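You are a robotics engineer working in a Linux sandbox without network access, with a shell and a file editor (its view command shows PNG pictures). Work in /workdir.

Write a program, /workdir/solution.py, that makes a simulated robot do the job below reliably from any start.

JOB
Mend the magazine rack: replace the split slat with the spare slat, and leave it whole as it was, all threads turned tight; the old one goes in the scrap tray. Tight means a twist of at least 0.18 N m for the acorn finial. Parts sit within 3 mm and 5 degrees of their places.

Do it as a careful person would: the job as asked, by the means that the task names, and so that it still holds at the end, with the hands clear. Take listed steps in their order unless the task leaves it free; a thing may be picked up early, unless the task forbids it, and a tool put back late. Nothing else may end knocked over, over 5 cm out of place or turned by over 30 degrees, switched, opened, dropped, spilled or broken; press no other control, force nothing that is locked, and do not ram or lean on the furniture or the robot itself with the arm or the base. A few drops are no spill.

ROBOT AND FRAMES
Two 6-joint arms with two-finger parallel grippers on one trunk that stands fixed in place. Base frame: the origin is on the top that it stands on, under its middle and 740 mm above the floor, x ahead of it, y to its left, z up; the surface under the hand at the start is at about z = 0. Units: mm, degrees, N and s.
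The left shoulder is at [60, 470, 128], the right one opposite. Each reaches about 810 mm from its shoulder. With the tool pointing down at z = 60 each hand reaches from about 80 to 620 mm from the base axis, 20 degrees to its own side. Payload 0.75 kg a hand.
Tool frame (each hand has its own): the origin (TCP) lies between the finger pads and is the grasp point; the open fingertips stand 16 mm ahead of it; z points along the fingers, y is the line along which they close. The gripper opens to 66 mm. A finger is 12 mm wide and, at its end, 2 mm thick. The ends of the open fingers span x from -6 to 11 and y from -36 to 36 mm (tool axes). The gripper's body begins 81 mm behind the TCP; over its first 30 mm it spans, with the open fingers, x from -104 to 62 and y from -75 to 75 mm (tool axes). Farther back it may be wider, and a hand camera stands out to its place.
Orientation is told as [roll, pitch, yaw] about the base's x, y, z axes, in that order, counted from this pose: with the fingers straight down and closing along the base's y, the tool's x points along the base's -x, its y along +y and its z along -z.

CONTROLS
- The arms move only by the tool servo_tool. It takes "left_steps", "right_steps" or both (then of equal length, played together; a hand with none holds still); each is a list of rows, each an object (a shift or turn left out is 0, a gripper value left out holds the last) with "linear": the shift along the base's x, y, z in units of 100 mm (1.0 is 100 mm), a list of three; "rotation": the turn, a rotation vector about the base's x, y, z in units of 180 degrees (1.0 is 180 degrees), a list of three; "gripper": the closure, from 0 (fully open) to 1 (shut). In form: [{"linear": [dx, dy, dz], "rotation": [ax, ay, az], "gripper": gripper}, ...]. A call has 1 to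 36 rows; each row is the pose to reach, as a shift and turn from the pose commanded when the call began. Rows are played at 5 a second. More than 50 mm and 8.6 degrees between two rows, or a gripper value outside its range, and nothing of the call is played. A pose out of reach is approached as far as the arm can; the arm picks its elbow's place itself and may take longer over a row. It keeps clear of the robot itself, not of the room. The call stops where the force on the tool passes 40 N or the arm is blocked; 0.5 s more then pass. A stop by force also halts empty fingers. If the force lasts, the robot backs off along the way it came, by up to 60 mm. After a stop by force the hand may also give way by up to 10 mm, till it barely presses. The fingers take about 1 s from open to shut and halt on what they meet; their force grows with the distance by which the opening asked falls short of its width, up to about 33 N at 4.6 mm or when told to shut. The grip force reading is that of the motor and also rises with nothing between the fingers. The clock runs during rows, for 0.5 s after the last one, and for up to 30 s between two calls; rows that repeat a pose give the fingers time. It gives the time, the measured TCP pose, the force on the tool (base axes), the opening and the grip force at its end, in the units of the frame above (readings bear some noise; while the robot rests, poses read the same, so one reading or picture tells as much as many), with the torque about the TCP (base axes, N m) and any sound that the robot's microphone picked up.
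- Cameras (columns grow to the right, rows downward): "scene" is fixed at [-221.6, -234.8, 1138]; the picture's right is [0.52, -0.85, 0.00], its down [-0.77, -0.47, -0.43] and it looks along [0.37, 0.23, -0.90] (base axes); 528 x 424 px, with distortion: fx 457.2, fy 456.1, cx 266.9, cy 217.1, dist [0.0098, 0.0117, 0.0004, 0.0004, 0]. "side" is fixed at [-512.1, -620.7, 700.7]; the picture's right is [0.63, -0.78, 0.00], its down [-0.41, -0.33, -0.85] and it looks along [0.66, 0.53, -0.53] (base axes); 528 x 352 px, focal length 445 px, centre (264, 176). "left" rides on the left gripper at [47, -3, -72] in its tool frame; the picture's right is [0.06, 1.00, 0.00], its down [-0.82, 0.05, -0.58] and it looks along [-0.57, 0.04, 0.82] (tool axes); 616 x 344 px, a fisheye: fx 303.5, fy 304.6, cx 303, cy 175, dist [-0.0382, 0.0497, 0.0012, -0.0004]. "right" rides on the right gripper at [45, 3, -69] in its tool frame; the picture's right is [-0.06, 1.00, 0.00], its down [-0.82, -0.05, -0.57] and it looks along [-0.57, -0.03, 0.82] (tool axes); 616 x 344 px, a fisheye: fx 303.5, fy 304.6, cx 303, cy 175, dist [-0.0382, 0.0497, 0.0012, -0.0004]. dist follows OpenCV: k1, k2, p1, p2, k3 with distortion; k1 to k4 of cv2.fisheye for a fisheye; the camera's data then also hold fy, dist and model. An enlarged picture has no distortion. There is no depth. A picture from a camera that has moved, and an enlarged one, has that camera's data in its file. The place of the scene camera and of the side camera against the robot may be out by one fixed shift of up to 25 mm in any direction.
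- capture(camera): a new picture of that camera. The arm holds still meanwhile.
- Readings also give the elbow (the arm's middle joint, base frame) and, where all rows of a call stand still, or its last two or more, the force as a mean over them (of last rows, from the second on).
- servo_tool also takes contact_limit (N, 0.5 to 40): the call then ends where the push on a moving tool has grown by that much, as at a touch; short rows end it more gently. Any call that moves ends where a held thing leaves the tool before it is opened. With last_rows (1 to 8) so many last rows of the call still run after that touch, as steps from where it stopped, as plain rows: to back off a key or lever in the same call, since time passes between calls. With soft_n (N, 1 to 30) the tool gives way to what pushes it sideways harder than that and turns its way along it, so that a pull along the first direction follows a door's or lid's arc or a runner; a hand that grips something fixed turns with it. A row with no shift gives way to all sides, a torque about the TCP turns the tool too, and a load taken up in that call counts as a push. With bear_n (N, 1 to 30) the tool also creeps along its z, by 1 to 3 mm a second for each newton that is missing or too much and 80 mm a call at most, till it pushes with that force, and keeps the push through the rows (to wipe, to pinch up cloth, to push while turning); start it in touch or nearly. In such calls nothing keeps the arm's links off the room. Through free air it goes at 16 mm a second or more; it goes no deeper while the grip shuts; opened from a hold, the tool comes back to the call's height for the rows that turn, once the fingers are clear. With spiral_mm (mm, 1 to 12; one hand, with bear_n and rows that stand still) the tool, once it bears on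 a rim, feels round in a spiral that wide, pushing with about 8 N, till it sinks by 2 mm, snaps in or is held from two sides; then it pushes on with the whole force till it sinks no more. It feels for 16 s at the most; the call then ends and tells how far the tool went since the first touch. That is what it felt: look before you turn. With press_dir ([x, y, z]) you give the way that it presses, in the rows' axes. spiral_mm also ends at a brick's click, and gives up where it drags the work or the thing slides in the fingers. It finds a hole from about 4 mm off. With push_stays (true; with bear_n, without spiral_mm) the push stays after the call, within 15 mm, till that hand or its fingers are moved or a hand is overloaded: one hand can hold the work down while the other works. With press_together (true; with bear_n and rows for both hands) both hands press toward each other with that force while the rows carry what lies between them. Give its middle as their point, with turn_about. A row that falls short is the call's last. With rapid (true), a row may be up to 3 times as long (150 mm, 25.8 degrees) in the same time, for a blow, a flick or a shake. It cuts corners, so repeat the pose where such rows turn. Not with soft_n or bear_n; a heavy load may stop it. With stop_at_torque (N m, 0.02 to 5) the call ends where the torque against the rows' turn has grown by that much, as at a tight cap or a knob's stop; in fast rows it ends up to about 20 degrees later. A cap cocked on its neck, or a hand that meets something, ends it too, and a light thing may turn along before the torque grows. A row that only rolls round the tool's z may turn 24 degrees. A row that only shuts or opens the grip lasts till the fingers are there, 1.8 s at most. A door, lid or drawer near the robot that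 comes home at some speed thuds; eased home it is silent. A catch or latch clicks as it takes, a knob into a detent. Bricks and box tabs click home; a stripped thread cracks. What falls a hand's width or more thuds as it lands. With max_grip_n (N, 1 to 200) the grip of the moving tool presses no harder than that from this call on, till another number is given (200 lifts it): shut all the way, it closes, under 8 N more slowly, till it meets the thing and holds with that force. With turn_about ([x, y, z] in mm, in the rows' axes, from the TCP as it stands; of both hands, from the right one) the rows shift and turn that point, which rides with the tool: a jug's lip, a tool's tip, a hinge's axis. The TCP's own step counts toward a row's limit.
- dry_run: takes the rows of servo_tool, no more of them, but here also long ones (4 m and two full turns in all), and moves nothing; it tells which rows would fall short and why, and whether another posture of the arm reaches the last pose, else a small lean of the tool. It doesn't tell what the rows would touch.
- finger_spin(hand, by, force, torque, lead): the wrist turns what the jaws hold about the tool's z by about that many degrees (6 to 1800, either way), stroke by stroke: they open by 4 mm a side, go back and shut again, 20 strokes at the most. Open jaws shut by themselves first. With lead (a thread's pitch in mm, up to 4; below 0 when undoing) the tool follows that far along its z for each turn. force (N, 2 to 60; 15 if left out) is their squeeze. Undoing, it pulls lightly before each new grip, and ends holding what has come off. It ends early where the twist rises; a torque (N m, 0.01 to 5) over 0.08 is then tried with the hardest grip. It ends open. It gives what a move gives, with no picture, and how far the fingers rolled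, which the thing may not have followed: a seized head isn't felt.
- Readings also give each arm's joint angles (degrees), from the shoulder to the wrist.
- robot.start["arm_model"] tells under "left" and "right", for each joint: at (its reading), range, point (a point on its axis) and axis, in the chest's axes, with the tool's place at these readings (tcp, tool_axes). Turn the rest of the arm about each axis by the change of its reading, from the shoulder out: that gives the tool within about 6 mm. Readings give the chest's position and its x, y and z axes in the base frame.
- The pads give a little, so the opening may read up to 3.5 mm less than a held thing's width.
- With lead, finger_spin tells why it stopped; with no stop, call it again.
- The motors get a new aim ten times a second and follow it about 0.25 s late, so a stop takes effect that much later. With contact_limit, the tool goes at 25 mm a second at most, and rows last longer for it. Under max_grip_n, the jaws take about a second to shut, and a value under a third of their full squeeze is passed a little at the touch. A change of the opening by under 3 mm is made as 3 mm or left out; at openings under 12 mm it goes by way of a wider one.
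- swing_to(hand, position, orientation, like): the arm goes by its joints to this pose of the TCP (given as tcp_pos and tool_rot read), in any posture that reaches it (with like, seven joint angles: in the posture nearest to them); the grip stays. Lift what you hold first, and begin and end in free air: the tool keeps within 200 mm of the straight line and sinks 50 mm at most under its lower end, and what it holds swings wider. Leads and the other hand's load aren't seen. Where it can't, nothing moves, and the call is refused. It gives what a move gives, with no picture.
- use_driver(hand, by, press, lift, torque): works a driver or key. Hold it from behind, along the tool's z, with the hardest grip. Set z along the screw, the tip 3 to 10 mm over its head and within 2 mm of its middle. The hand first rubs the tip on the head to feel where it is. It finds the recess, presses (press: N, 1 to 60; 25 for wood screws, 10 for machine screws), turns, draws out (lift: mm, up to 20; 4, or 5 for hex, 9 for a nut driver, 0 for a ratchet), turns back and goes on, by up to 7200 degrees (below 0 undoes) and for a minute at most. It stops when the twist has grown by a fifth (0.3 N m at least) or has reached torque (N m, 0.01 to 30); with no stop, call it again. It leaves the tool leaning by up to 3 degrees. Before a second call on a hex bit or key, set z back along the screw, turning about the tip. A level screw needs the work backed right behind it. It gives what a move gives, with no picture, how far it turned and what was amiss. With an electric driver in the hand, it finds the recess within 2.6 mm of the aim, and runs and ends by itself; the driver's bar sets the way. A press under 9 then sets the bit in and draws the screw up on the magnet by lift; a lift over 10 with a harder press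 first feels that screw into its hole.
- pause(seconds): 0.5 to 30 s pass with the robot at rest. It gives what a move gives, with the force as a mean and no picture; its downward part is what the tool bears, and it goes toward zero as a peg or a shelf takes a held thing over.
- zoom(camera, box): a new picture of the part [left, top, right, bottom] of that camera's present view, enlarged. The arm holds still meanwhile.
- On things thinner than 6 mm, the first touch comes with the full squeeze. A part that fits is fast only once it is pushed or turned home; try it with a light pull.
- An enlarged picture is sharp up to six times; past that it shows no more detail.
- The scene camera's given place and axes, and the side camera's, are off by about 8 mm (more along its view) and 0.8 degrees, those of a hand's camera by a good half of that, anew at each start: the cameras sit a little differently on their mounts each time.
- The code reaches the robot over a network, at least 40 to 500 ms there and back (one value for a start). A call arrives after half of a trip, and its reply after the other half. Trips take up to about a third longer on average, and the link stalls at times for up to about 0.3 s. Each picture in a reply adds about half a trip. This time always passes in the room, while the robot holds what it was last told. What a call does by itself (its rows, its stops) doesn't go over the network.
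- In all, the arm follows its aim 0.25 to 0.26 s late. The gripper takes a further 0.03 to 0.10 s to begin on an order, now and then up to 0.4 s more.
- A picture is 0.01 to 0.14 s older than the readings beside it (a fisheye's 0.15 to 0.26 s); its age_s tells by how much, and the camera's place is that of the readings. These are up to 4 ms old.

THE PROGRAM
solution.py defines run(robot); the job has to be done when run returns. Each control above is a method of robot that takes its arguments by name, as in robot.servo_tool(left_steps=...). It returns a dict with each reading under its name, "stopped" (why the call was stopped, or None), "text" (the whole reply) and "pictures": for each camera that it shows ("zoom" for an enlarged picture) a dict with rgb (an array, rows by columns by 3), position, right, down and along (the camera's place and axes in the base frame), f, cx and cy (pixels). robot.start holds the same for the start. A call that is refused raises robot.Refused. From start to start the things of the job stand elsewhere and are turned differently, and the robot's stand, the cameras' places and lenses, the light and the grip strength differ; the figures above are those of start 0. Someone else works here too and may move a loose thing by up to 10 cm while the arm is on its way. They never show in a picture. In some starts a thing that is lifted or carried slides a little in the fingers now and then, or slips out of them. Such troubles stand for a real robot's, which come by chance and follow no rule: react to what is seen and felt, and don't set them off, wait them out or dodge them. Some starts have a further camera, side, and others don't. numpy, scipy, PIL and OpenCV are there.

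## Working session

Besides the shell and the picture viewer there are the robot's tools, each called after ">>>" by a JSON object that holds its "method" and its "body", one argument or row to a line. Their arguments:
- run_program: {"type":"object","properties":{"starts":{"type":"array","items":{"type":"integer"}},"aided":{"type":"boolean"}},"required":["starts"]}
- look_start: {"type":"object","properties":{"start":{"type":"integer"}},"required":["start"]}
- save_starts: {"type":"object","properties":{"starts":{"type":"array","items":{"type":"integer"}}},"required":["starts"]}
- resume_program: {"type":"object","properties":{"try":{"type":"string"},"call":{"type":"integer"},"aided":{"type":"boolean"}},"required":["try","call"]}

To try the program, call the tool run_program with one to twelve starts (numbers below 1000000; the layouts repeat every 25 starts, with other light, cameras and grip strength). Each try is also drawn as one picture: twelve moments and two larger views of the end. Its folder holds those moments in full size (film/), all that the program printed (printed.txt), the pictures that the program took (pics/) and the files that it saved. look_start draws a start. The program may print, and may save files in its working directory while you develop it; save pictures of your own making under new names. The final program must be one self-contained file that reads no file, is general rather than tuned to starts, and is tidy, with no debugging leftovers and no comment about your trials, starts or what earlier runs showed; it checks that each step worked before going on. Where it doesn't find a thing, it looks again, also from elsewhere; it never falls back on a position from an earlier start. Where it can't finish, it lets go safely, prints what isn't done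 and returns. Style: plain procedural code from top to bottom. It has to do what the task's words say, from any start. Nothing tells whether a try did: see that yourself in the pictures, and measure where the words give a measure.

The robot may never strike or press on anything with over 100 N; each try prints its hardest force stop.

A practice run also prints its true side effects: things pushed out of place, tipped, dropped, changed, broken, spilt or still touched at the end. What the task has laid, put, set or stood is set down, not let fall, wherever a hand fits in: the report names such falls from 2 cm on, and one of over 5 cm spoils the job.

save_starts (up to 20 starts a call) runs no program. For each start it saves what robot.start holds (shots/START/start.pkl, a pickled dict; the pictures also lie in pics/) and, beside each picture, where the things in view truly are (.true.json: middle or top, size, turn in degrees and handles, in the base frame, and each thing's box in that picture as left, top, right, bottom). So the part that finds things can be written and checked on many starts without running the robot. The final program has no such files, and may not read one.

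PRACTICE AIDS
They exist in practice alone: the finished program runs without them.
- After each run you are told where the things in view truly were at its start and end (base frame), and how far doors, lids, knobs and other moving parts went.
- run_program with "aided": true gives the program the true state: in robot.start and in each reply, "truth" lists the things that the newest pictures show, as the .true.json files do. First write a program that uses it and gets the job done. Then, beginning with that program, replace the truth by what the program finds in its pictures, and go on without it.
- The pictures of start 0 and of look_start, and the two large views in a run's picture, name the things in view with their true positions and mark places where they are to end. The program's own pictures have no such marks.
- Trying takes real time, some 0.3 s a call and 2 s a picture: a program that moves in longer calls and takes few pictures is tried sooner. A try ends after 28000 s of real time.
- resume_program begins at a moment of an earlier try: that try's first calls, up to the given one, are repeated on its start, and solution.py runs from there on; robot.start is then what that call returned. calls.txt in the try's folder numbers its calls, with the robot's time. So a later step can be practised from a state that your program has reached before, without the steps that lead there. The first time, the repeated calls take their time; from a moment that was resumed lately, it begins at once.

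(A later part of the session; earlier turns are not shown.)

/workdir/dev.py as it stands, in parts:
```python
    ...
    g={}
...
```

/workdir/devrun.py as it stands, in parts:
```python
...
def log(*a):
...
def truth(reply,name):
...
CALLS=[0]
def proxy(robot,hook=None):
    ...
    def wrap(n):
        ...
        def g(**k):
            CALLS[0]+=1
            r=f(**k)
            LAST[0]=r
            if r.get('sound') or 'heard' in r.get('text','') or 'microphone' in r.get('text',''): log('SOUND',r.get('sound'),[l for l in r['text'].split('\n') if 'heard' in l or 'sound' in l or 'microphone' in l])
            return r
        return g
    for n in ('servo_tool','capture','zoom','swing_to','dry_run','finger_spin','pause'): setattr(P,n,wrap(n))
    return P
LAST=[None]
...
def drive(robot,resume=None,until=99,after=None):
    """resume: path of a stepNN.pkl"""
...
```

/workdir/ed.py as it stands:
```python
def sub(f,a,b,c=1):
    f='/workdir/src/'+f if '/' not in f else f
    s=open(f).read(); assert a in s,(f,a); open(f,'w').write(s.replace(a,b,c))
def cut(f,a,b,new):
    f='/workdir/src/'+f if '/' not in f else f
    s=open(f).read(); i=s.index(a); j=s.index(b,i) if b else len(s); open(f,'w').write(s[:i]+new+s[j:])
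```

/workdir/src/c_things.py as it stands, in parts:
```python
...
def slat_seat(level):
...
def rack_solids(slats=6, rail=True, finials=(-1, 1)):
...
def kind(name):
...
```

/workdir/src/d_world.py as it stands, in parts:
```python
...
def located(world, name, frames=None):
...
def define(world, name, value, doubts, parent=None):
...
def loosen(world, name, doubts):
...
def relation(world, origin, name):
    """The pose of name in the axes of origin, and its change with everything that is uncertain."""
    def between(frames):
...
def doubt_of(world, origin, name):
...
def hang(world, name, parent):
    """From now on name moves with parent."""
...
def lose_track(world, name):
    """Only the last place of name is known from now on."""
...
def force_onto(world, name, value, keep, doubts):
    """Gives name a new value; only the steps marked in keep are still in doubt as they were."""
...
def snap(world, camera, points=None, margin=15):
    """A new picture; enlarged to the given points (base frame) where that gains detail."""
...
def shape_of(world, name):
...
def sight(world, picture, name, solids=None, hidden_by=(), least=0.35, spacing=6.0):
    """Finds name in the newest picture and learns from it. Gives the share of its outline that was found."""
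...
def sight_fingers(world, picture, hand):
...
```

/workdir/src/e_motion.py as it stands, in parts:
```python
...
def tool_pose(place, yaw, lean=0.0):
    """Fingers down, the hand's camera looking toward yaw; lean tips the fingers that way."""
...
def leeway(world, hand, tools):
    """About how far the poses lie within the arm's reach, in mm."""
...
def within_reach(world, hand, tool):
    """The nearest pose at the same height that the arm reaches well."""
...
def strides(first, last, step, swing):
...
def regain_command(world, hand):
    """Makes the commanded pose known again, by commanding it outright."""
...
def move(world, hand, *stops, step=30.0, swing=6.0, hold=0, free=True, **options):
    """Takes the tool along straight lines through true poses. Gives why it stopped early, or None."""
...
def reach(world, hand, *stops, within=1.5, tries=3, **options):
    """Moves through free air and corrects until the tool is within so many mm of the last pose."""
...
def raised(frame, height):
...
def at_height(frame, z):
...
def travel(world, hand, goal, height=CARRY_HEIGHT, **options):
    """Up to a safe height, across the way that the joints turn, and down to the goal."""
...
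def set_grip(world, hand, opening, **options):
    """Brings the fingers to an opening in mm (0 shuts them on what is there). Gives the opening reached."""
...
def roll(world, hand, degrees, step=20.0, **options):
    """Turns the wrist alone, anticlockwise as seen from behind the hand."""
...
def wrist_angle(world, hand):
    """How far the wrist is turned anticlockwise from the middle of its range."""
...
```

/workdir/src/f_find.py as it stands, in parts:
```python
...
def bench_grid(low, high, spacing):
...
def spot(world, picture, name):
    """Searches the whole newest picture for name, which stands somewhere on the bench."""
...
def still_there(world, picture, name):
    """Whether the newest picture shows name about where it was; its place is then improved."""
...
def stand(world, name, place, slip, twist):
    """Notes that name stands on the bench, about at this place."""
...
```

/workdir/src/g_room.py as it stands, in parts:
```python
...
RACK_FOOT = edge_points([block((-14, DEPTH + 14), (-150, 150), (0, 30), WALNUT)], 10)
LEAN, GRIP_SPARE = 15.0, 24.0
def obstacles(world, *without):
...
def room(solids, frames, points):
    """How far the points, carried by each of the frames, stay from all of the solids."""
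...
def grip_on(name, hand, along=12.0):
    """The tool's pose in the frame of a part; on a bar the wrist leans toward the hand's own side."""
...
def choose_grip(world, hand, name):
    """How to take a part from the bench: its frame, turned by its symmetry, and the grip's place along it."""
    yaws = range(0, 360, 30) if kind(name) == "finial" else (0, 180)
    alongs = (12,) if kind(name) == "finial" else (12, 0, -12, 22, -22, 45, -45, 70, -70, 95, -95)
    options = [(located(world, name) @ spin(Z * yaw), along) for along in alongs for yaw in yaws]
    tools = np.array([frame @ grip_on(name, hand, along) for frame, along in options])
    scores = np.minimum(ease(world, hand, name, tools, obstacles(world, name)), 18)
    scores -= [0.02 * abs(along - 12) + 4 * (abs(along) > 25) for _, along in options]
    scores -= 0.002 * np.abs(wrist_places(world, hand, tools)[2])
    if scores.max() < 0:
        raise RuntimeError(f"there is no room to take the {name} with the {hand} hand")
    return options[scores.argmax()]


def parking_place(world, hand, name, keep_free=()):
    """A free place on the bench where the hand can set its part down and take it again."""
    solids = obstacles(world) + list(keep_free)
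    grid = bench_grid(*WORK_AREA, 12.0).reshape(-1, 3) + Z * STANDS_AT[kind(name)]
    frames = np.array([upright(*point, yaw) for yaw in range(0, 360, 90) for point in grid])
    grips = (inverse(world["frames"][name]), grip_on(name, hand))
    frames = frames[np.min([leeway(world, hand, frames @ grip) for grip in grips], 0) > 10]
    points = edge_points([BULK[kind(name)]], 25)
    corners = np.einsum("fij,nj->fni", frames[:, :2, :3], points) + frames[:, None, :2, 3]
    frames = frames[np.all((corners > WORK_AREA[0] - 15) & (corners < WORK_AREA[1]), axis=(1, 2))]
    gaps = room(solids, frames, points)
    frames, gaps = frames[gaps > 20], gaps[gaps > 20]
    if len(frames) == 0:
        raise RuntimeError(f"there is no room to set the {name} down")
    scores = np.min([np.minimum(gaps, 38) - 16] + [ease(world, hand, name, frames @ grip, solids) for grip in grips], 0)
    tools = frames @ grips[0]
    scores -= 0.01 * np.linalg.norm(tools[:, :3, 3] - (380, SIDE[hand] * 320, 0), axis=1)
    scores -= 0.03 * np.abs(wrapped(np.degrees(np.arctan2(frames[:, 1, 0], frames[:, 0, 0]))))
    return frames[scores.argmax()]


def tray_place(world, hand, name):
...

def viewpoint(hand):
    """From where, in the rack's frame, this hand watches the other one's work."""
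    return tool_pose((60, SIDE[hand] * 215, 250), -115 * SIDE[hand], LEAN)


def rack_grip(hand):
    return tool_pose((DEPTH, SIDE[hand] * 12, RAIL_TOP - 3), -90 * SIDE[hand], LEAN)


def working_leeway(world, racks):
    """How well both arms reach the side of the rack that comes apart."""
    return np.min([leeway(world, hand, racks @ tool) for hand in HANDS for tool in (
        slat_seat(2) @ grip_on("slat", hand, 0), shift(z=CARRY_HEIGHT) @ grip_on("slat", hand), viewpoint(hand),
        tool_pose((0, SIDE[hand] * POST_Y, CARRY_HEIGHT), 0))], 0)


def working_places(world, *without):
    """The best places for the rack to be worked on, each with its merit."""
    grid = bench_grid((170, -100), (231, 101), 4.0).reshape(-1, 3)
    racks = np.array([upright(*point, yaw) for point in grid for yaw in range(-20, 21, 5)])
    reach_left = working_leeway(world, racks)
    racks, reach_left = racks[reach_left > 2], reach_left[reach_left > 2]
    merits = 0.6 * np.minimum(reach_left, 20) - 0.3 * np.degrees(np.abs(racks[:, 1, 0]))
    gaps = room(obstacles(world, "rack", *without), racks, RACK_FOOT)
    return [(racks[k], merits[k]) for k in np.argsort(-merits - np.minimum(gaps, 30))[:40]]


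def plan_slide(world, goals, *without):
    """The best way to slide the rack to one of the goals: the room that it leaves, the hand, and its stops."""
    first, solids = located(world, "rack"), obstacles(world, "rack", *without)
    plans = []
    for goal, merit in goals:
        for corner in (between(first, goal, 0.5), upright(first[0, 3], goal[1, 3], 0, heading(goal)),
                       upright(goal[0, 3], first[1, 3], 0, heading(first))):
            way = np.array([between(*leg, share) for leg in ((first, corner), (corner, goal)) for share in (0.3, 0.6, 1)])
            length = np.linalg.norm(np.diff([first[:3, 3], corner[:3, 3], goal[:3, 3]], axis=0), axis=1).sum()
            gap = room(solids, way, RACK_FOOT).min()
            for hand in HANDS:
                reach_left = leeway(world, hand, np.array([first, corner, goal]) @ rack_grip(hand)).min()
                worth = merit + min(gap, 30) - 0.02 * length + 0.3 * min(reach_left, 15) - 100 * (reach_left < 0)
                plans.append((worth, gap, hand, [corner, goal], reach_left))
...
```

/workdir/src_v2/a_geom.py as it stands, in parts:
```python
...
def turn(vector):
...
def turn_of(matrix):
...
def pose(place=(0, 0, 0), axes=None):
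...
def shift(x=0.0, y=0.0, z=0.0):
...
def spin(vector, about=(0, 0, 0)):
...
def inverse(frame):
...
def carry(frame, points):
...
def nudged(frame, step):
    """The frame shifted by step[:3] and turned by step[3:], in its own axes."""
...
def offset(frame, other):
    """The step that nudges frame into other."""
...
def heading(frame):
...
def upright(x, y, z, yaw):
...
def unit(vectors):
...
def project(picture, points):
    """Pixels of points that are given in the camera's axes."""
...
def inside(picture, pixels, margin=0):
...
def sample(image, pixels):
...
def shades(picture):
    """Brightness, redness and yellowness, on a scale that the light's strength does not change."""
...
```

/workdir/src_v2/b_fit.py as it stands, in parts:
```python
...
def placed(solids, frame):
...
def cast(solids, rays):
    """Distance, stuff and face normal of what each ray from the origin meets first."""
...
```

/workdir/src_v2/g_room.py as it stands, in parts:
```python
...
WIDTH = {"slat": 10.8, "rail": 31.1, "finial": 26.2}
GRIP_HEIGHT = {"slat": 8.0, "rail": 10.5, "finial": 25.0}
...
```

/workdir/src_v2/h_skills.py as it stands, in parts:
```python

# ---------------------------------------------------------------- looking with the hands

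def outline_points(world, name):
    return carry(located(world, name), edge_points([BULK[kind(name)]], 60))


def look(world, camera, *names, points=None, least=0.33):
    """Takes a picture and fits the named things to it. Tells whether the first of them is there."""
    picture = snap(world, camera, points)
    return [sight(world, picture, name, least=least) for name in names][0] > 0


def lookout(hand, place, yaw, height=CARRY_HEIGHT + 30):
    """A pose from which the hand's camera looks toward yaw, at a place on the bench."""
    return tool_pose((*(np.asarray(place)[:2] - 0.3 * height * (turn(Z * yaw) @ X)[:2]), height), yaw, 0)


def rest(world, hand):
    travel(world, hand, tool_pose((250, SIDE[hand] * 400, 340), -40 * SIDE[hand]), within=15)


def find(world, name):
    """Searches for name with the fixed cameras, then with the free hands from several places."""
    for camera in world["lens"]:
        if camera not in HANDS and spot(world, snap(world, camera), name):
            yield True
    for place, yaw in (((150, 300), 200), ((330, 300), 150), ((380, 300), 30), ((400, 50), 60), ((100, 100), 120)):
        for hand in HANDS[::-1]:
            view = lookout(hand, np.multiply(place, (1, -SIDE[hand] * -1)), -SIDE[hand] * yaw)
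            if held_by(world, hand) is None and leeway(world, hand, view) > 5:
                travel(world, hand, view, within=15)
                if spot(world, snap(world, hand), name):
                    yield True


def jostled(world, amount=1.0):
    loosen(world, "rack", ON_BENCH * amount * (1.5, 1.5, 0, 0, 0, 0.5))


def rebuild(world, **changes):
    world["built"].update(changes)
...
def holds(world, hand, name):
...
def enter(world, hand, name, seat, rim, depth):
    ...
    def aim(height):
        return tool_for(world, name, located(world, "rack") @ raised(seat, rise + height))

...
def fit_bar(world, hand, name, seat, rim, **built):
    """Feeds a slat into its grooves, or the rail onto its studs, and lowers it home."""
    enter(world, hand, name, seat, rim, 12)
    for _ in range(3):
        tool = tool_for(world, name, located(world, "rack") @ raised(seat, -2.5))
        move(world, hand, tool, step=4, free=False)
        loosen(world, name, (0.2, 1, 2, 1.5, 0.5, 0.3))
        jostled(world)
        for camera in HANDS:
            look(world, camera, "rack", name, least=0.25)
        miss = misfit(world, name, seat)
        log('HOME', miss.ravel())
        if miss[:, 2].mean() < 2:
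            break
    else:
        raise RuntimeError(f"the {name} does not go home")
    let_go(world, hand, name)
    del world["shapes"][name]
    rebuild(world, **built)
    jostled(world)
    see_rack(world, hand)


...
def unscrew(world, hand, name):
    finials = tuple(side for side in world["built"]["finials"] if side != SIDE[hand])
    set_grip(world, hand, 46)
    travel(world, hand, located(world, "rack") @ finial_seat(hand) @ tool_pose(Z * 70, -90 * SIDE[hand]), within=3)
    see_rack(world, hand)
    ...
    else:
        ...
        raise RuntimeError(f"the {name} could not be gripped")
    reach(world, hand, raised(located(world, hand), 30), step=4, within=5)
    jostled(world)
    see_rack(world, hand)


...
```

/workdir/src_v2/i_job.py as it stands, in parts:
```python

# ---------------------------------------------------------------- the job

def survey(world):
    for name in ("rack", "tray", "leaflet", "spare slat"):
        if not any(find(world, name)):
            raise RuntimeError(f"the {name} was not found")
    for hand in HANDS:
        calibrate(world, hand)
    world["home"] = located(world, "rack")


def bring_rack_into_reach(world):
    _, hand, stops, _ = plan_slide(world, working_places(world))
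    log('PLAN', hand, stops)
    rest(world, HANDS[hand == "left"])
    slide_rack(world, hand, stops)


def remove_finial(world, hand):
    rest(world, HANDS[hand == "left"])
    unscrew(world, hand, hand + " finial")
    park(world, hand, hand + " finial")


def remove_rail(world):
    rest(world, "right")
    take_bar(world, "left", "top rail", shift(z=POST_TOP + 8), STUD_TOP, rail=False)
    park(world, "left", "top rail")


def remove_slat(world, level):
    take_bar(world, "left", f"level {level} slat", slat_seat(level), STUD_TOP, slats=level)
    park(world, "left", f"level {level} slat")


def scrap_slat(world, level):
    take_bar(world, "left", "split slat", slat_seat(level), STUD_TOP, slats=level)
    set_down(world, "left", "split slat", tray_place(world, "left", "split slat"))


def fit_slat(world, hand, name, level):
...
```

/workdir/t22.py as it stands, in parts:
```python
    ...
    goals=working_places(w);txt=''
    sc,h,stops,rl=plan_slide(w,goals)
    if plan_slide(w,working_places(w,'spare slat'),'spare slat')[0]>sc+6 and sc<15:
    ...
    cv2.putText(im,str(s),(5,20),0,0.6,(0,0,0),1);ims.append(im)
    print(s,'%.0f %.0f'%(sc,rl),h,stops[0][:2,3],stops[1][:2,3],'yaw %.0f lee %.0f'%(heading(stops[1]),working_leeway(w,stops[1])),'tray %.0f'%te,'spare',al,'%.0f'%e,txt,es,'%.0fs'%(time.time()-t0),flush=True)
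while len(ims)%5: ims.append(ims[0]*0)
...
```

```bash
cd /workdir; python3 - <<'E'
from ed import *
f='g_room.py'
cut(f,'def viewpoint(',None,'''def viewpoint(hand):
    """From where, in the rack's frame, this hand watches the other one's work."""
    return tool_pose((60, SIDE[hand] * 215, 250), -108 * SIDE[hand], 25)


def rack_grip(hand):
    return tool_pose((DEPTH, SIDE[hand] * 12, RAIL_TOP - 3), -90 * SIDE[hand], LEAN)


def working_leeway(world, racks):
    """How well both arms reach the side of the rack that comes apart."""
    return np.min([leeway(world, hand, racks @ tool) for hand in HANDS for tool in (
        slat_seat(0) @ grip_on("slat", hand, 0), shift(z=CARRY_HEIGHT) @ grip_on("slat", hand), viewpoint(hand),
        tool_pose((0, SIDE[hand] * POST_Y, CARRY_HEIGHT), 0))], 0)


def crowding(gaps):
    return 40 * np.exp(-np.maximum(gaps, -30) / 8)


def working_places(world, *without):
    """The best places for the rack to be worked on, each with its merit."""
    grid = bench_grid((170, -100), (231, 101), 4.0).reshape(-1, 3)
    racks = np.array([upright(*point, yaw) for point in grid for yaw in range(-20, 21, 4)])
    reach_left = working_leeway(world, racks)
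    racks, reach_left = racks[reach_left > 2], reach_left[reach_left > 2]
    merits = 0.6 * np.minimum(reach_left, 20) - 0.3 * np.degrees(np.abs(racks[:, 1, 0]))
    merits -= crowding(room(obstacles(world, "rack", *without), racks, RACK_FOOT))
    return [(racks[k], merits[k]) for k in np.argsort(-merits)[:40]]


def home_places(world):
    """Where the rack stood, and places close by in case something is in the way there now."""
    return [(located(world, "home") @ shift(x, y), -np.hypot(x, y) - 40 * (x != 0 or y != 0))
            for x in range(-30, 31, 15) for y in range(-30, 31, 15)]


def plan_slide(world, goals, *without):
    """The best way to slide the rack to one of the goals: the room that it leaves, the hand, and its stops."""
    first, solids = located(world, "rack"), obstacles(world, "rack", *without)
    plans = []
    for goal, merit in goals:
        for corner in (between(first, goal, 0.5), upright(first[0, 3], goal[1, 3], 0, heading(goal)),
                       upright(goal[0, 3], first[1, 3], 0, heading(first))):
            way = np.array([between(*leg, share) for leg in ((first, corner), (corner, goal)) for share in (0.3, 0.6, 1)])
            length = np.linalg.norm(np.diff([first[:3, 3], corner[:3, 3], goal[:3, 3]], axis=0), axis=1).sum()
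            gaps = room(solids, way, RACK_FOOT)
            for hand in HANDS:
                reach_left = leeway(world, hand, np.array([first, corner, goal]) @ rack_grip(hand)).min()
                worth = merit - crowding(gaps).mean() - 0.02 * length + 0.3 * min(reach_left, 15) - 100 * (reach_left < 0)
                plans.append((worth, gaps.min(), hand, [corner, goal]))
    return max(plans, key=lambda plan: plan[0])[1:]
''')
sub(f,'np.minimum(gaps, 38) - 16','np.minimum(gaps, 42) - 18')
sub(f,'''    scores -= [0.02 * abs(along - 12) + 4 * (abs(along) > 25) for _, along in options]
''','''    scores -= [0.02 * abs(along - 12) + 4 * (abs(along) > 25) for _, along in options]
    scores -= np.resize([0, 2 * (kind(name) in BARS)], len(options))
''')
open('src/h_skills.py','w').write('''

# ---------------------------------------------------------------- looking with the hands

# Places (as for the left hand), yaws and leans from which a hand's camera overlooks the bench.
LOOKOUTS = [((330, 330, 320), -150, 0), ((360, 170, 330), -195, 0), ((190, 400, 320), -20, 15), ((230, 190, 330), 50, 10),
            ((330, 200, 330), -45, 10)]


def other_hand(hand):
    return HANDS[hand == "left"]


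def look(world, camera, *names, points=None, least=0.33):
    """Takes a picture and fits the named things to it. Tells for each of them whether it is there."""
    picture = snap(world, camera, points)
    return [sight(world, picture, name, least=least) > 0 for name in names]


def rest(world, hand):
    tool = tool_pose((250, SIDE[hand] * 400, 340), -40 * SIDE[hand])
    if np.linalg.norm(located(world, hand)[:3, 3] - tool[:3, 3]) > 30:
        travel(world, hand, tool, within=15)


def lookouts(world, name):
    """The cameras to search with, and the hands' poses for it; first those near the last place of name."""
    fixed = [(camera, None) for camera in world["lens"] if camera not in HANDS]
    views = [(hand, tool_pose((x, SIDE[hand] * y, z), SIDE[hand] * yaw, lean))
             for (x, y, z), yaw, lean in LOOKOUTS for hand in HANDS]
    if name in world["frames"]:
        last = at_height(located(world, name), 340)[:3, 3]
        near = [(hand, tool_pose(last - 70 * turn(Z * yaw) @ X, yaw)) for hand in HANDS for yaw in range(0, 360, 90)]
        near = sorted((view for view in near if leeway(world, *view) > 5), key=lambda view: -leeway(world, *view))
        views = near[:3] + sorted(views, key=lambda view: -SIDE[view[0]] * last[1])
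    return fixed + views if name in ("rack", "leaflet") else views + fixed


def find(world, name):
    """Searches the bench for name, from one place after another."""
    for camera, tool in lookouts(world, name):
        if tool is not None:
            rest(world, other_hand(camera))
            travel(world, camera, tool, within=15)
        picture = snap(world, camera)
        for landmark in ("rack", "leaflet"):
            if landmark != name and landmark in world["shapes"]:
                sight(world, picture, landmark, least=0.45)
        if spot(world, picture, name):
            return
    raise RuntimeError(f"the {name} was not found")


def see_loose(world, hand, name):
    """Looks at a thing on the bench, which someone may have moved. Tells whether it is in the picture."""
    picture = snap(world, hand)
    return still_there(world, picture, name) or spot(world, picture, name)


def jostled(world, amount=1.0):
    loosen(world, "rack", ON_BENCH * amount * (1.5, 1.5, 0, 0, 0, 0.5))


def rebuild(world, **changes):
    world["built"].update(changes)
    world["shapes"]["rack"] = rack_solids(**world["built"])


def see_rack(world, hand):
    """Looks at the rack, which may have been nudged."""
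    for amount in (0, 4, 12):
        jostled(world, amount)
        if all(look(world, hand, "rack")):
            return
    raise RuntimeError("the rack is not where it was")


def see_held(world, hand, name):
    """Looks how the part lies in the fingers now."""
    for amount in (1, 4):
        loosen(world, name, amount * np.array([0, 1.5, 1.5, 2, 0, 0]))
        if all(look(world, hand, name, least=0.3)):
            return


def calibrate(world, hand):
    """Learns the errors of an arm and its camera from views of its own fingers and of the rack."""
    side, seen = SIDE[hand], 0
    regain_command(world, hand)
    sight_fingers(world, snap(world, hand), hand)
    for (x, y, z), yaw, lean in (((170, 300, 340), 110, 15), ((210, 200, 330), 130, 5), ((110, 170, 320), 90, 15),
                                 ((130, 260, 330), 80, 0)):
        view = located(world, "rack") @ tool_pose((x, side * y, z), -side * yaw, lean)
        travel(world, hand, within_reach(world, hand, view), within=10)
        picture = snap(world, hand)
        sight_fingers(world, picture, hand)
        seen += sight(world, picture, "rack") > 0
    if seen < 2:
        raise RuntimeError(f"the {hand} camera does not make out the rack")


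def blemishes(world, picture):
    """For each slat, how red the reddest spot on its inner face is and how dark its darkest streak."""
    ys, zs = np.arange(-100, 101, 1.5), np.arange(-6, 6.1, 1.0)
    rack = relation(world, "picture", "rack")[0]
    smooth = cv2.GaussianBlur(shades(picture), (0, 0), 1.5)
    covers = placed(world["shapes"]["rack"], rack) + [
        part for hand in HANDS for part in placed(shape_of(world, hand)[:6], relation(world, "picture", hand)[0])]
    result = np.zeros((6, 2))
    for level in range(6):
        points = carry(rack @ slat_seat(level), [(6, y, z) for y in ys for z in zs])
        pixels = project(picture, points)
        shown = inside(picture, pixels) & (cast(covers, unit(points))[0] > np.linalg.norm(points, axis=1) - 1)
        if shown.sum() > 200:
            values = sample(smooth, pixels[shown])
            values -= np.median(values, 0)
            result[level] = np.sort(values[:, 1])[-12], -np.sort(values[:, 0])[40]
    return result


def split_level(world):
    """Which slat is the split one, counted from the lowest."""
    face = [(6, y, z) for y in (-110, 110) for z in (SLAT_FLOOR, POST_TOP)]
    for hand, y, yaw in (("right", -80, 160), ("left", 80, -160), ("right", -20, 175)):
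        rest(world, other_hand(hand))
        travel(world, hand, within_reach(world, hand, located(world, "rack") @ tool_pose((140, y, 300), yaw)), within=8)
        see_rack(world, hand)
        marks = blemishes(world, snap(world, hand, carry(located(world, "rack"), face)))
        log('MARKS', marks.T)
        scores = marks @ (1, 0.2)
        if np.diff(np.sort(scores))[-1] > 0.15:
            return int(scores.argmax())
    raise RuntimeError("no slat looks split")


# ---------------------------------------------------------------- taking and letting go

def close_on(world, hand, name):
    """Shuts the fingers. If they hold the part, it lies squarely between them and moves with them."""
    set_grip(world, hand, 0)
    if not holds(world, hand, name):
        return False
    if kind(name) == "finial":
        yaw = heading(inverse(located(world, name)) @ located(world, hand) @ inverse(grip_on(name, hand)))
        world["frames"][name] = world["frames"][name] @ spin(Z * yaw)
    hang(world, name, hand)
    frame = world["frames"][name]
    frame = spin(np.degrees(np.cross(frame[:3, 0], Y * np.sign(frame[1, 0])))) @ frame
    frame[1, 3] = 0
    force_onto(world, name, frame, np.array([0, 1, 1, 1, 0, 0]), (0.2, 0.5, 0.5, 0.3, 0.4, 0.2))
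    return True


def open_for(world, hand, name):
    set_grip(world, hand, WIDTH[kind(name)] + GRIP_SPARE)


def let_go(world, hand, name):
    """Opens the fingers and draws them up, clear of the part."""
    open_for(world, hand, name)
    reach(world, hand, raised(located(world, hand), 55), step=15, within=6)


def tool_for(world, name, frame):
    """The pose of the holding hand that brings its part to frame."""
    return frame @ inverse(world["frames"][name])


def come_down_on(world, hand, name, grip):
    """Lowers the open fingers around a part on the bench, as long as it stays where it was."""
    planned = located(world, name)
    travel(world, hand, raised(planned @ grip, 90), within=5)
    for height in (35, 0, None):
        if not see_loose(world, hand, name):
            return False
        if kind(name) == "finial":
            world["frames"][name][:3, :3] = planned[:3, :3]
        moved = offset(planned, located(world, name))
        if np.linalg.norm(moved[:3]) > (4 if height is None else 15) or abs(moved[5]) > 8:
            return False
        planned = located(world, name)
        if height is not None:
            reach(world, hand, raised(planned @ grip, height), step=12, within=2)
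        loosen(world, name, ON_BENCH * (1, 2, 0, 0, 0, 0.5 * (kind(name) in BARS)))
    return True


def take_from_bench(world, hand, name):
    """Grips a part that stands on the bench and lifts it. Gives how far along it the grip lies."""
    for _ in range(5):
        if name not in world["shapes"]:
            set_grip(world, hand, FULL_OPENING)
            find(world, name)
        rest(world, other_hand(hand)) if np.linalg.norm(located(world, other_hand(hand))[:2, 3] - located(world, name)[:2, 3]) < 330 else None
        frame, along = choose_grip(world, hand, name)
        stand(world, name, frame, 6, 3)
        open_for(world, hand, name)
        if come_down_on(world, hand, name, grip_on(name, hand, along)) and close_on(world, hand, name):
            reach(world, hand, raised(located(world, hand), 40), step=8, within=6)
            see_held(world, hand, name)
            return along
        let_go(world, hand, name)
    raise RuntimeError(f"the {name} could not be picked up")


def set_down(world, hand, name, frame):
    """Carries the part to frame, lowers it until it rests, and lets go."""
    travel(world, hand, tool_for(world, name, raised(frame, 70)), within=5)
    see_held(world, hand, name)
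    reach(world, hand, tool_for(world, name, raised(frame, 14)), step=12, within=3)
    move(world, hand, tool_for(world, name, raised(frame, -4)), step=3, free=False)
    place = located(world, name)
    define(world, name, upright(*place[:2, 3], frame[2, 3], heading(place)), (2, 3, 0.3, 0.1, 0.1, kind(name) in BARS))
    let_go(world, hand, name)


def park(world, hand, name, keep_free=()):
    set_down(world, hand, name, parking_place(world, hand, name, keep_free))
    if not see_loose(world, hand, name):
        find(world, name)


# ---------------------------------------------------------------- sliding the rack

def drag(world, hand, goal, within):
    """Draws the held rack to the goal in short steps. The arm gives, so its aim is led by what it trails."""
    grip = relation(world, "rack", hand)[0]
    first, last = located(world, hand), goal @ grip
    count, lead = strides(first, last, 20, 3), np.zeros(4)
    for k in range(1, count + 12):
        tool = between(first, last if k <= count else goal @ grip, min(k / count, 1))
        if move(world, hand, pose(tool[:3, 3] + lead[:3], turn(Z * lead[3]) @ tool[:3, :3]), step=8, swing=2, free=False):
            raise RuntimeError("the rack does not slide")
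        rack = located(world, hand) @ inverse(grip)
        stand(world, "rack", upright(*carry(rack, (DEPTH, 0, RAIL_TOP))[:2], 0, heading(rack)) @ shift(-DEPTH), 3, 1.5)
        if k >= count:
            see_rack(world, hand)
            grip = relation(world, "rack", hand)[0]
            tool = goal @ grip
        miss = np.r_[(tool - located(world, hand))[:2, 3], 0, turn_of(tool @ inverse(located(world, hand)))[2]]
        log('drag', k, count, 'miss', miss, 'lead', lead)
        size = np.linalg.norm(miss * (1, 1, 1, 3))
        if k >= count and size < within:
            break
        lead = np.clip(lead + miss * (0.6 + 1.5 / max(size, 1.5)), (-28, -28, 0, -6), (28, 28, 0, 6))


def slide_rack(world, hand, stops, within):
    """Holds the rack by its fixed rail and slides it over the bench through the stops."""
    grip = rack_grip(hand)
    rest(world, other_hand(hand))
    set_grip(world, hand, FULL_OPENING)
    travel(world, hand, raised(located(world, "rack") @ grip, 45), within=3)
    see_rack(world, hand)
    reach(world, hand, located(world, "rack") @ grip, step=12, within=2)
    see_rack(world, hand)
    if "home" not in world["frames"]:
        define(world, "home", np.eye(4), np.zeros(6), "rack")
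        hang(world, "home", None)
    set_grip(world, hand, 0)
    if not holds(world, hand, "rail"):
        raise RuntimeError("the rack could not be gripped")
    jostled(world)
    see_rack(world, hand)
    drag(world, hand, stops[0], 12)
    drag(world, hand, stops[1], within)
    move(world, hand, located(world, hand), free=False)
    let_go(world, hand, "rail")
    jostled(world)
    see_rack(world, hand)
    log('SLID', offset(stops[1], located(world, "rack")))


# ---------------------------------------------------------------- the rail and the slats

def mounted(world, name, seat, doubts):
    define(world, name, seat, doubts, "rack")
    world["shapes"][name] = SHAPES[kind(name)]


def take_bar(world, hand, name, seat, **left_over):
    """Draws the rail or the uppermost slat straight up and out of the rack."""
    grip = seat @ grip_on(name, hand)
    rest(world, other_hand(hand))
    open_for(world, hand, name)
    travel(world, hand, located(world, "rack") @ raised(grip, 40), within=3)
    see_rack(world, hand)
    reach(world, hand, located(world, "rack") @ grip, step=12, within=1.5)
    see_rack(world, hand)
    mounted(world, name, seat, (0.5, 0.8, 0.3, 0.1, 0.4, 0.2))
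    if not close_on(world, hand, name):
        raise RuntimeError(f"the {name} could not be gripped")
    rebuild(world, **left_over)
    stopped = move(world, hand, raised(located(world, hand), STUD_TOP + 25 - seat[2, 3]), step=6, free=False)
    if stopped:
        raise RuntimeError(f"the {name} does not come out: {stopped}")
    jostled(world)
    see_rack(world, hand)


def watch(world, hand, name, near, doubts):
    """Sees, from the other hand and then from the holding one, how the part stands to the rack."""
    jostled(world, 0.7)
    for amount in (1, 3):
        loosen(world, name, amount * np.array(doubts))
        seen = [look(world, other_hand(hand), "rack", name, points=points, least=0.28)[1]
                for points in (None, carry(located(world, "rack"), near))]
        if any(seen):
            break
    look(world, hand, "rack", name, least=0.28)
    if kind(name) in BARS:
        look(world, hand, "rack", name, points=carry(located(world, "rack"), near), least=0.28)


def misfit(world, name, seat):
    """How far the ends of the held part lie from where they are in its seat, in the rack's axes."""
    ends = carry(relation(world, "rack", name)[0], np.array([-Y, Y]) * SLAT_END * (kind(name) in BARS))
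    return ends[np.argsort(ends[:, 1])] - carry(seat, np.array([-Y, Y]) * SLAT_END * (kind(name) in BARS))


def rock_down(world, hand, name, drop):
    """Lowers the part while the wrist sways a little, so that it slips in wherever it meets a rim."""
    tool, rack = located(world, hand), located(world, "rack")
    wrist = carry(tool, -Z * HAND_LENGTH)
    count = 6 * int(np.ceil(drop / 4.2))
    stops = []
    for k in range(1, count + 1):
        sway = 0.6 * np.sin(k * np.pi / 3) * rack[:3, 0]
        if kind(name) == "finial":
            sway = 0.6 * sway + 0.35 * np.sin(k * np.pi / 6) * rack[:3, 1]
        stops.append(raised(spin(sway, wrist) @ tool, -drop * k / count))
    move(world, hand, *stops, free=False)


def enter(world, hand, name, seat, rim, depth):
    """Brings the part over its seat and feeds it in, past the height rim where it would catch."""
    other = other_hand(hand)
    rise = rim + STANDS_AT[kind(name)] - seat[2, 3]
    y = seat[1, 3] if kind(name) == "finial" else SIDE[other] * 125
    near = [(x, y + dy, rim + dz) for x in (-20, 20) for dy in (-30, 30) for dz in (-15, 40)]
    turned = np.eye(4)
    if kind(name) == "finial":
        turned = spin(-Z * (90 + 90 * SIDE[hand]))
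    elif world["frames"][name][0, 1] * grip_on(name, hand)[1, 0] < 0:
        turned = spin(Z * 180)

    def aim(height):
        return tool_for(world, name, located(world, "rack") @ raised(seat, rise + height) @ turned)

    set_grip(world, other, FULL_OPENING)
    travel(world, other, located(world, "rack") @ viewpoint(other), within=8)
    travel(world, hand, aim(25), within=3)
    watch(world, hand, name, near, (0.1, 3, 2.5, 3, 0.5, 0.2))
    for attempt in range(6):
        for _ in range(4):
            reach(world, hand, aim(6), step=8, within=0.7, tries=4)
            watch(world, hand, name, near, (0.05, 0.7, 0.7, 0.7, 0.2, 0.1))
            miss = misfit(world, name, seat)
            log('HOVER', miss.ravel() - [0, 0, rise] * 2, doubt_of(world, 'rack', name))
            if np.abs(miss[:, :2]).max() < 1.1 and np.ptp(miss[:, 2]) < 3:
                break
        rock_down(world, hand, name, miss[:, 2].mean() - rise + depth)
        watch(world, hand, name, near, (0.2, 1, 3, 2.5, 0.5, 0.3))
        miss = misfit(world, name, seat)
        log('DOWN', miss.ravel() - [0, 0, rise] * 2)
        if miss[:, 2].max() < rise - 2.8:
            return turned
        reach(world, hand, raised(located(world, hand), 20), step=5, within=4)
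        watch(world, hand, name, near, (0.2, 1.5, 2.5, 2.5, 0.5, 0.3))
    raise RuntimeError(f"the {name} does not go into its place")


def fit_bar(world, hand, name, seat, rim, **built):
    """Feeds a slat into its grooves, or the rail onto its studs, and lowers it home."""
    turned = enter(world, hand, name, seat, rim, 12)
    for _ in range(3):
        move(world, hand, tool_for(world, name, located(world, "rack") @ raised(seat, -2.5) @ turned), step=4, free=False)
        loosen(world, name, (0.2, 1, 2, 1.5, 0.5, 0.3))
        jostled(world)
        for camera in (other_hand(hand), hand):
            look(world, camera, "rack", name, least=0.25)
        miss = misfit(world, name, seat)
        log('HOME', miss.ravel())
        if miss[:, 2].mean() < 2:
            break
    else:
        raise RuntimeError(f"the {name} does not go home")
    lose_track(world, name)
    rebuild(world, **built)
    let_go(world, hand, name)
    jostled(world)
    see_rack(world, hand)


# ---------------------------------------------------------------- the finials

STROKE, TIGHT_TWIST = 150.0, 0.33


def finial_seat(hand):
    return shift(0, SIDE[hand] * POST_Y, RAIL_TOP)


def finial_gap(world, hand, name):
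    """Centres the open fingers on the finial that stands on its stud. Gives how high it stands over the rail."""
    roll(world, hand, -wrist_angle(world, hand))
    jostled(world)
    see_rack(world, hand)
    loosen(world, name, (0, 0, 2, 0, 0, 0))
    look(world, hand, name, least=0.25)
    place = carry(located(world, name), Z * GRIP_HEIGHT["finial"])
    reach(world, hand, tool_pose(place, heading(located(world, hand) @ FINGERS_DOWN_4)), step=10, within=1.5)
    log('GAP', world["frames"][name][2, 3] - RAIL_TOP)
    return world["frames"][name][2, 3] - RAIL_TOP


def regrip(world, hand, name, angle):
    roll(world, hand, angle - wrist_angle(world, hand))
    set_grip(world, hand, 0)
    if not holds(world, hand, name):
        raise RuntimeError(f"the {name} could not be gripped")


def unscrew(world, hand, name):
    """Turns the finial off its stud, stroke by stroke, and lifts it."""
    rest(world, other_hand(hand))
    open_for(world, hand, name)
    travel(world, hand, located(world, "rack") @ finial_seat(hand) @ tool_pose(Z * 70, -90 * SIDE[hand]), within=3)
    see_rack(world, hand)
    rebuild(world, finials=tuple(side for side in world["built"]["finials"] if side != SIDE[hand]))
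    mounted(world, name, finial_seat(hand), (0.2, 0.2, 0.3, 0.1, 0.1, 0))
    reach(world, hand, located(world, name) @ tool_pose(Z * GRIP_HEIGHT["finial"], -90 * SIDE[hand]), step=10, within=1.5)
    gap = 0.0
    for _ in range(8):
        for _ in range(2):
            regrip(world, hand, name, -STROKE)
            roll(world, hand, 2 * STROKE)
            open_for(world, hand, name)
        before, gap = gap, finial_gap(world, hand, name)
        if min(before, gap) < 4 or not close_on(world, hand, name):
            continue
        move(world, hand, raised(located(world, hand), 12), step=3, free=False)
        reach(world, hand, raised(located(world, hand), 20), step=4, within=5)
        jostled(world)
        see_rack(world, hand)
        see_held(world, hand, name)
        return
    raise RuntimeError(f"the {name} does not come undone")


def tighten(world, hand):
    """Turns on in small steps while the twist grows. Tells whether the finial has come tight."""
    twists = []
    while len(twists) < 14 and max(twists, default=0) < TIGHT_TWIST:
        roll(world, hand, -3, step=1)
        twists.append(-np.dot(world["reading"][hand + "_wrist_torque"], located(world, hand)[:3, 2]))
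    log('TWISTS', np.array(twists))
    return twists[-1] >= TIGHT_TWIST or np.median(twists[-7:]) > 0.25


def screw_on(world, hand, name):
    """Sets the finial on its stud and turns it down, stroke by stroke, until it is tight."""
    enter(world, hand, name, finial_seat(hand), STUD_TOP, 7)
    mounted(world, name, raised(finial_seat(hand), 5), (0.2, 0.2, 1.5, 0.1, 0.1, 0))
    for stroke in range(16):
        stopped = roll(world, hand, -STROKE - wrist_angle(world, hand), step=12, stop_at_torque=0.12)
        log('STROKE', stroke, wrist_angle(world, hand), world["reading"][hand + "_wrist_torque"], stopped)
        open_for(world, hand, name)
        if stopped or stroke % 2 == 0:
            gap = finial_gap(world, hand, name)
        if stopped and gap < 2:
            regrip(world, hand, name, 30)
            tight = tighten(world, hand)
            open_for(world, hand, name)
            if tight:
                break
        regrip(world, hand, name, STROKE)
    else:
        raise RuntimeError(f"the {name} does not come tight")
    lose_track(world, name)
    rebuild(world, finials=world["built"]["finials"] + (SIDE[hand],))
    let_go(world, hand, name)
''')
open('src/i_job.py','w').write('''

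# ---------------------------------------------------------------- the job

RAIL_SEAT = shift(z=POST_TOP + 8)


def survey(world):
    find(world, "rack")
    find(world, "leaflet")
    for hand in HANDS:
        calibrate(world, hand)
        rest(world, hand)
    find(world, "tray")
    find(world, "spare slat")
    world["split"] = split_level(world)


def bring_rack_into_reach(world):
    gap, hand, stops = plan_slide(world, working_places(world))
    if gap < 15:
        wider, _, way = plan_slide(world, working_places(world, "spare slat"), "spare slat")
        if wider > gap + 6:
            take_from_bench(world, "right", "spare slat")
            park(world, "right", "spare slat", [placed([BULK["rack"]], stop)[0] for stop in way])
            gap, hand, stops = plan_slide(world, working_places(world))
    log('PLAN', gap, hand, [(stop[:2, 3], heading(stop)) for stop in stops])
    slide_rack(world, hand, stops, 4)


def remove_finial(world, hand):
    unscrew(world, hand, hand + " finial")
    park(world, hand, hand + " finial")


def remove_rail(world):
    take_bar(world, "left", "top rail", RAIL_SEAT, rail=False)
    park(world, "left", "top rail")


def remove_slat(world, level):
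    take_bar(world, "left", f"level {level} slat", slat_seat(level), slats=level)
    park(world, "left", f"level {level} slat")


def scrap_slat(world, level):
    take_bar(world, "left", "split slat", slat_seat(level), slats=level)
    travel(world, "left", tool_for(world, "split slat", raised(tray_place(world, "left", "split slat"), 200)), within=8)
    loosen(world, "tray", ON_BENCH * (3, 3, 0, 0, 0, 1))
    if not see_loose(world, "left", "tray"):
        find(world, "tray")
    set_down(world, "left", "split slat", tray_place(world, "left", "split slat"))


def fit_slat(world, hand, name, level):
    along = take_from_bench(world, hand, name)
    if abs(along) > 25:
        park(world, hand, name)
        take_from_bench(world, hand, name)
    fit_bar(world, hand, name, slat_seat(level), POST_TOP, slats=level + 1)


def fit_rail(world):
    take_from_bench(world, "left", "top rail")
    fit_bar(world, "left", "top rail", RAIL_SEAT, STUD_TOP, rail=True)


def fit_finial(world, hand):
    take_from_bench(world, hand, hand + " finial")
    screw_on(world, hand, hand + " finial")


def put_rack_back(world):
    gap, hand, stops = plan_slide(world, home_places(world))
    log('PLAN', gap, hand, [(stop[:2, 3], heading(stop)) for stop in stops])
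    slide_rack(world, hand, stops, 2)
    rest(world, hand)


def mend(world):
    survey(world)
    split = world["split"]
    bring_rack_into_reach(world)
    for hand in HANDS[::-1]:
        remove_finial(world, hand)
    remove_rail(world)
    for level in range(5, split, -1):
        remove_slat(world, level)
    scrap_slat(world, split)
    fit_slat(world, "right", "spare slat", split)
    for level in range(split + 1, 6):
        fit_slat(world, "left", f"level {level} slat", level)
    fit_rail(world)
    for hand in HANDS:
        fit_finial(world, hand)
    put_rack_back(world)
''')
sub('/workdir/t22.py','sc,h,stops,rl=','sc,h,stops=',9)
sub('/workdir/t22.py',"'%.0f %.0f'%(sc,rl)","'%.0f'%sc")
E
(python3 t22.py 0 5 9 10 16 > v/a.txt & python3 t22.py 17 21 4 12 7 > v/b.txt; wait); cat v/a.txt v/b.txt
```

```text
0 34 left [136. -27.] [194.  -4.] yaw 0 lee 21 tray 32 spare 12 32  [19, 20, 7, 17, 15, 14] 6s
5 19 right [163. -60.] [198. -20.] yaw 0 lee 19 tray 22 spare 12 41  [15, 34, 7, 40, 17, 16] 6s
9 18 right [128. -32.] [182. -32.] yaw -16 lee 3 tray 29 spare 12 20  [15, 43, 7, 40, 17, 16] 6s
10 24 right [159. -62.] [190. -24.] yaw -8 lee 16 tray 23 spare 45 24  restaged 40 [15, 20, 7, 40, 17, 16] 6s
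16 33 left [136. -27.] [194.  -4.] yaw 0 lee 21 tray 32 spare 95 9  restaged 11 [19, 20, 7, 17, 15, 14] 6s
17 10 right [130. -31.] [182. -12.] yaw -12 lee 2 tray 34 spare 22 18  [18, 34, 9, 17, 14, 14] 6s
21 12 left [78. 20.] [190.  20.] yaw 8 lee 16 tray 29 spare 95 12  restaged 16 [18, 20, 5, 17, 5, 14] 6s
4 20 right [138. -60.] [198. -20.] yaw 0 lee 19 tray 22 spare -95 21  restaged 20 [15, 24, 7, 40, 16, 16] 6s
12 20 right [138. -60.] [198. -20.] yaw 0 lee 19 tray 22 spare 95 25  restaged 48 [15, 23, 7, 40, 16, 16] 6s
7 29 left [161. -31.] [194. -12.] yaw -4 lee 22 tray 39 spare 12 27  [18, 25, 7, 9, 8, 9] 5s
```

```bash
cd /workdir; python3 - <<'E'
from ed import *
f='h_skills.py'
cut(f,'    turned = np.eye(4)\n','\n    def aim','')
sub(f,'raised(seat, rise + height) @ turned)','raised(seat, rise + height))')
sub(f,'            return turned\n','            return\n')
sub(f,'    turned = enter(','    enter(')
sub(f,'raised(seat, -2.5) @ turned)','raised(seat, -2.5))')
sub(f,'enter(world, hand, name, finial_seat(hand), STUD_TOP, 7)','enter(world, hand, name, finial_seat(hand) @ spin(-Z * 90), STUD_TOP, 7)')
cut(f,'    ends = carry(relation(world, "rack", name)','def rock_down','''    ends = np.array([-Y, Y]) * SLAT_END * (kind(name) in BARS)
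    return carry(relation(world, "rack", name)[0], ends) - carry(seat, ends)


''')
cut(f,'        rest(world, other_hand(hand)) if','        frame, along = choose','''        if np.linalg.norm((located(world, other_hand(hand)) - located(world, name))[:2, 3]) < 330:
            rest(world, other_hand(hand))
''')
cut(f,'def drag(','def slide_rack(','''def drag(world, hand, goal, within):
    """Draws the held rack to the goal in short steps. The arm gives, so its aim is led by what it trails."""
    first, grip = located(world, "rack"), relation(world, "rack", hand)[0]
    count, lead, held = strides(first, goal, 20, 3), np.zeros(6), grip
    for k in range(1, count + 12):
        aim = between(first, goal, min(k / count, 1)) @ shift(DEPTH)
        if move(world, hand, nudged(aim, lead) @ shift(-DEPTH) @ grip, step=8, swing=2, free=False):
            raise RuntimeError("the rack does not slide")
        rail = located(world, hand) @ inverse(held) @ shift(DEPTH, 0, RAIL_TOP)
        stand(world, "rack", upright(*rail[:3, 3], heading(rail)) @ shift(-DEPTH), 3, 1.5)
        if k >= count:
            see_rack(world, hand)
            held = relation(world, "rack", hand)[0]
        miss = offset(located(world, "rack") @ shift(DEPTH), aim) * ON_BENCH
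        log('drag', k, count, 'miss', miss[[0, 1, 5]], 'lead', lead[[0, 1, 5]])
        size = np.linalg.norm(miss * (1, 1, 0, 0, 0, 3))
        if k >= count and size < within:
            return
        lead = np.clip(lead + miss * (0.6 + 1.5 / max(size, 1.5)), -MOST_LEAD, MOST_LEAD)


''')
sub(f,'''sliding the rack

''','''sliding the rack

MOST_LEAD = np.array([26, 26, 0, 0, 0, 6])


''')
sub(f,'''    for _ in range(8):
        for _ in range(2):''','''    for _ in range(6):
        for _ in range(3):''')
sub(f,'min(before, gap) < 4 or','min(before, gap) < 4.2 or')
sub(f,'''        move(world, hand, raised(located(world, hand), 12), step=3, free=False)
        reach(world, hand, raised(located(world, hand), 20), step=4, within=5)
''','''        reach(world, hand, raised(located(world, hand), 30), step=4, within=5)
''')
sub('/workdir/devrun.py',"            LAST[0]=r\n","""            LAST[0]=r
            if r.get('truth'):
                t=r['truth'];t=t['things'] if isinstance(t,dict) else t
                with open('truth.jsonl','a') as o: o.write(json.dumps([CALLS[0],N[0],[(x['name'],x['centre'],x['yaw'],x.get('tilt')) for x in t if 'centre' in x]])+'\\n')
""")
sub('/workdir/devrun.py',"""            if r.get('sound') or""","""            if r.get('stopped'): log('STOPPED call',CALLS[0],r['stopped'])
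            if r.get('sound') or""")
E
cat > solution.py <<'E'
import sys; sys.path.insert(0,'/workdir')
import devrun
def run(robot): devrun.drive(robot)
E
cp solution.py dev_solution.py; python3 -c "import devrun"
```

```text
(no output)
```

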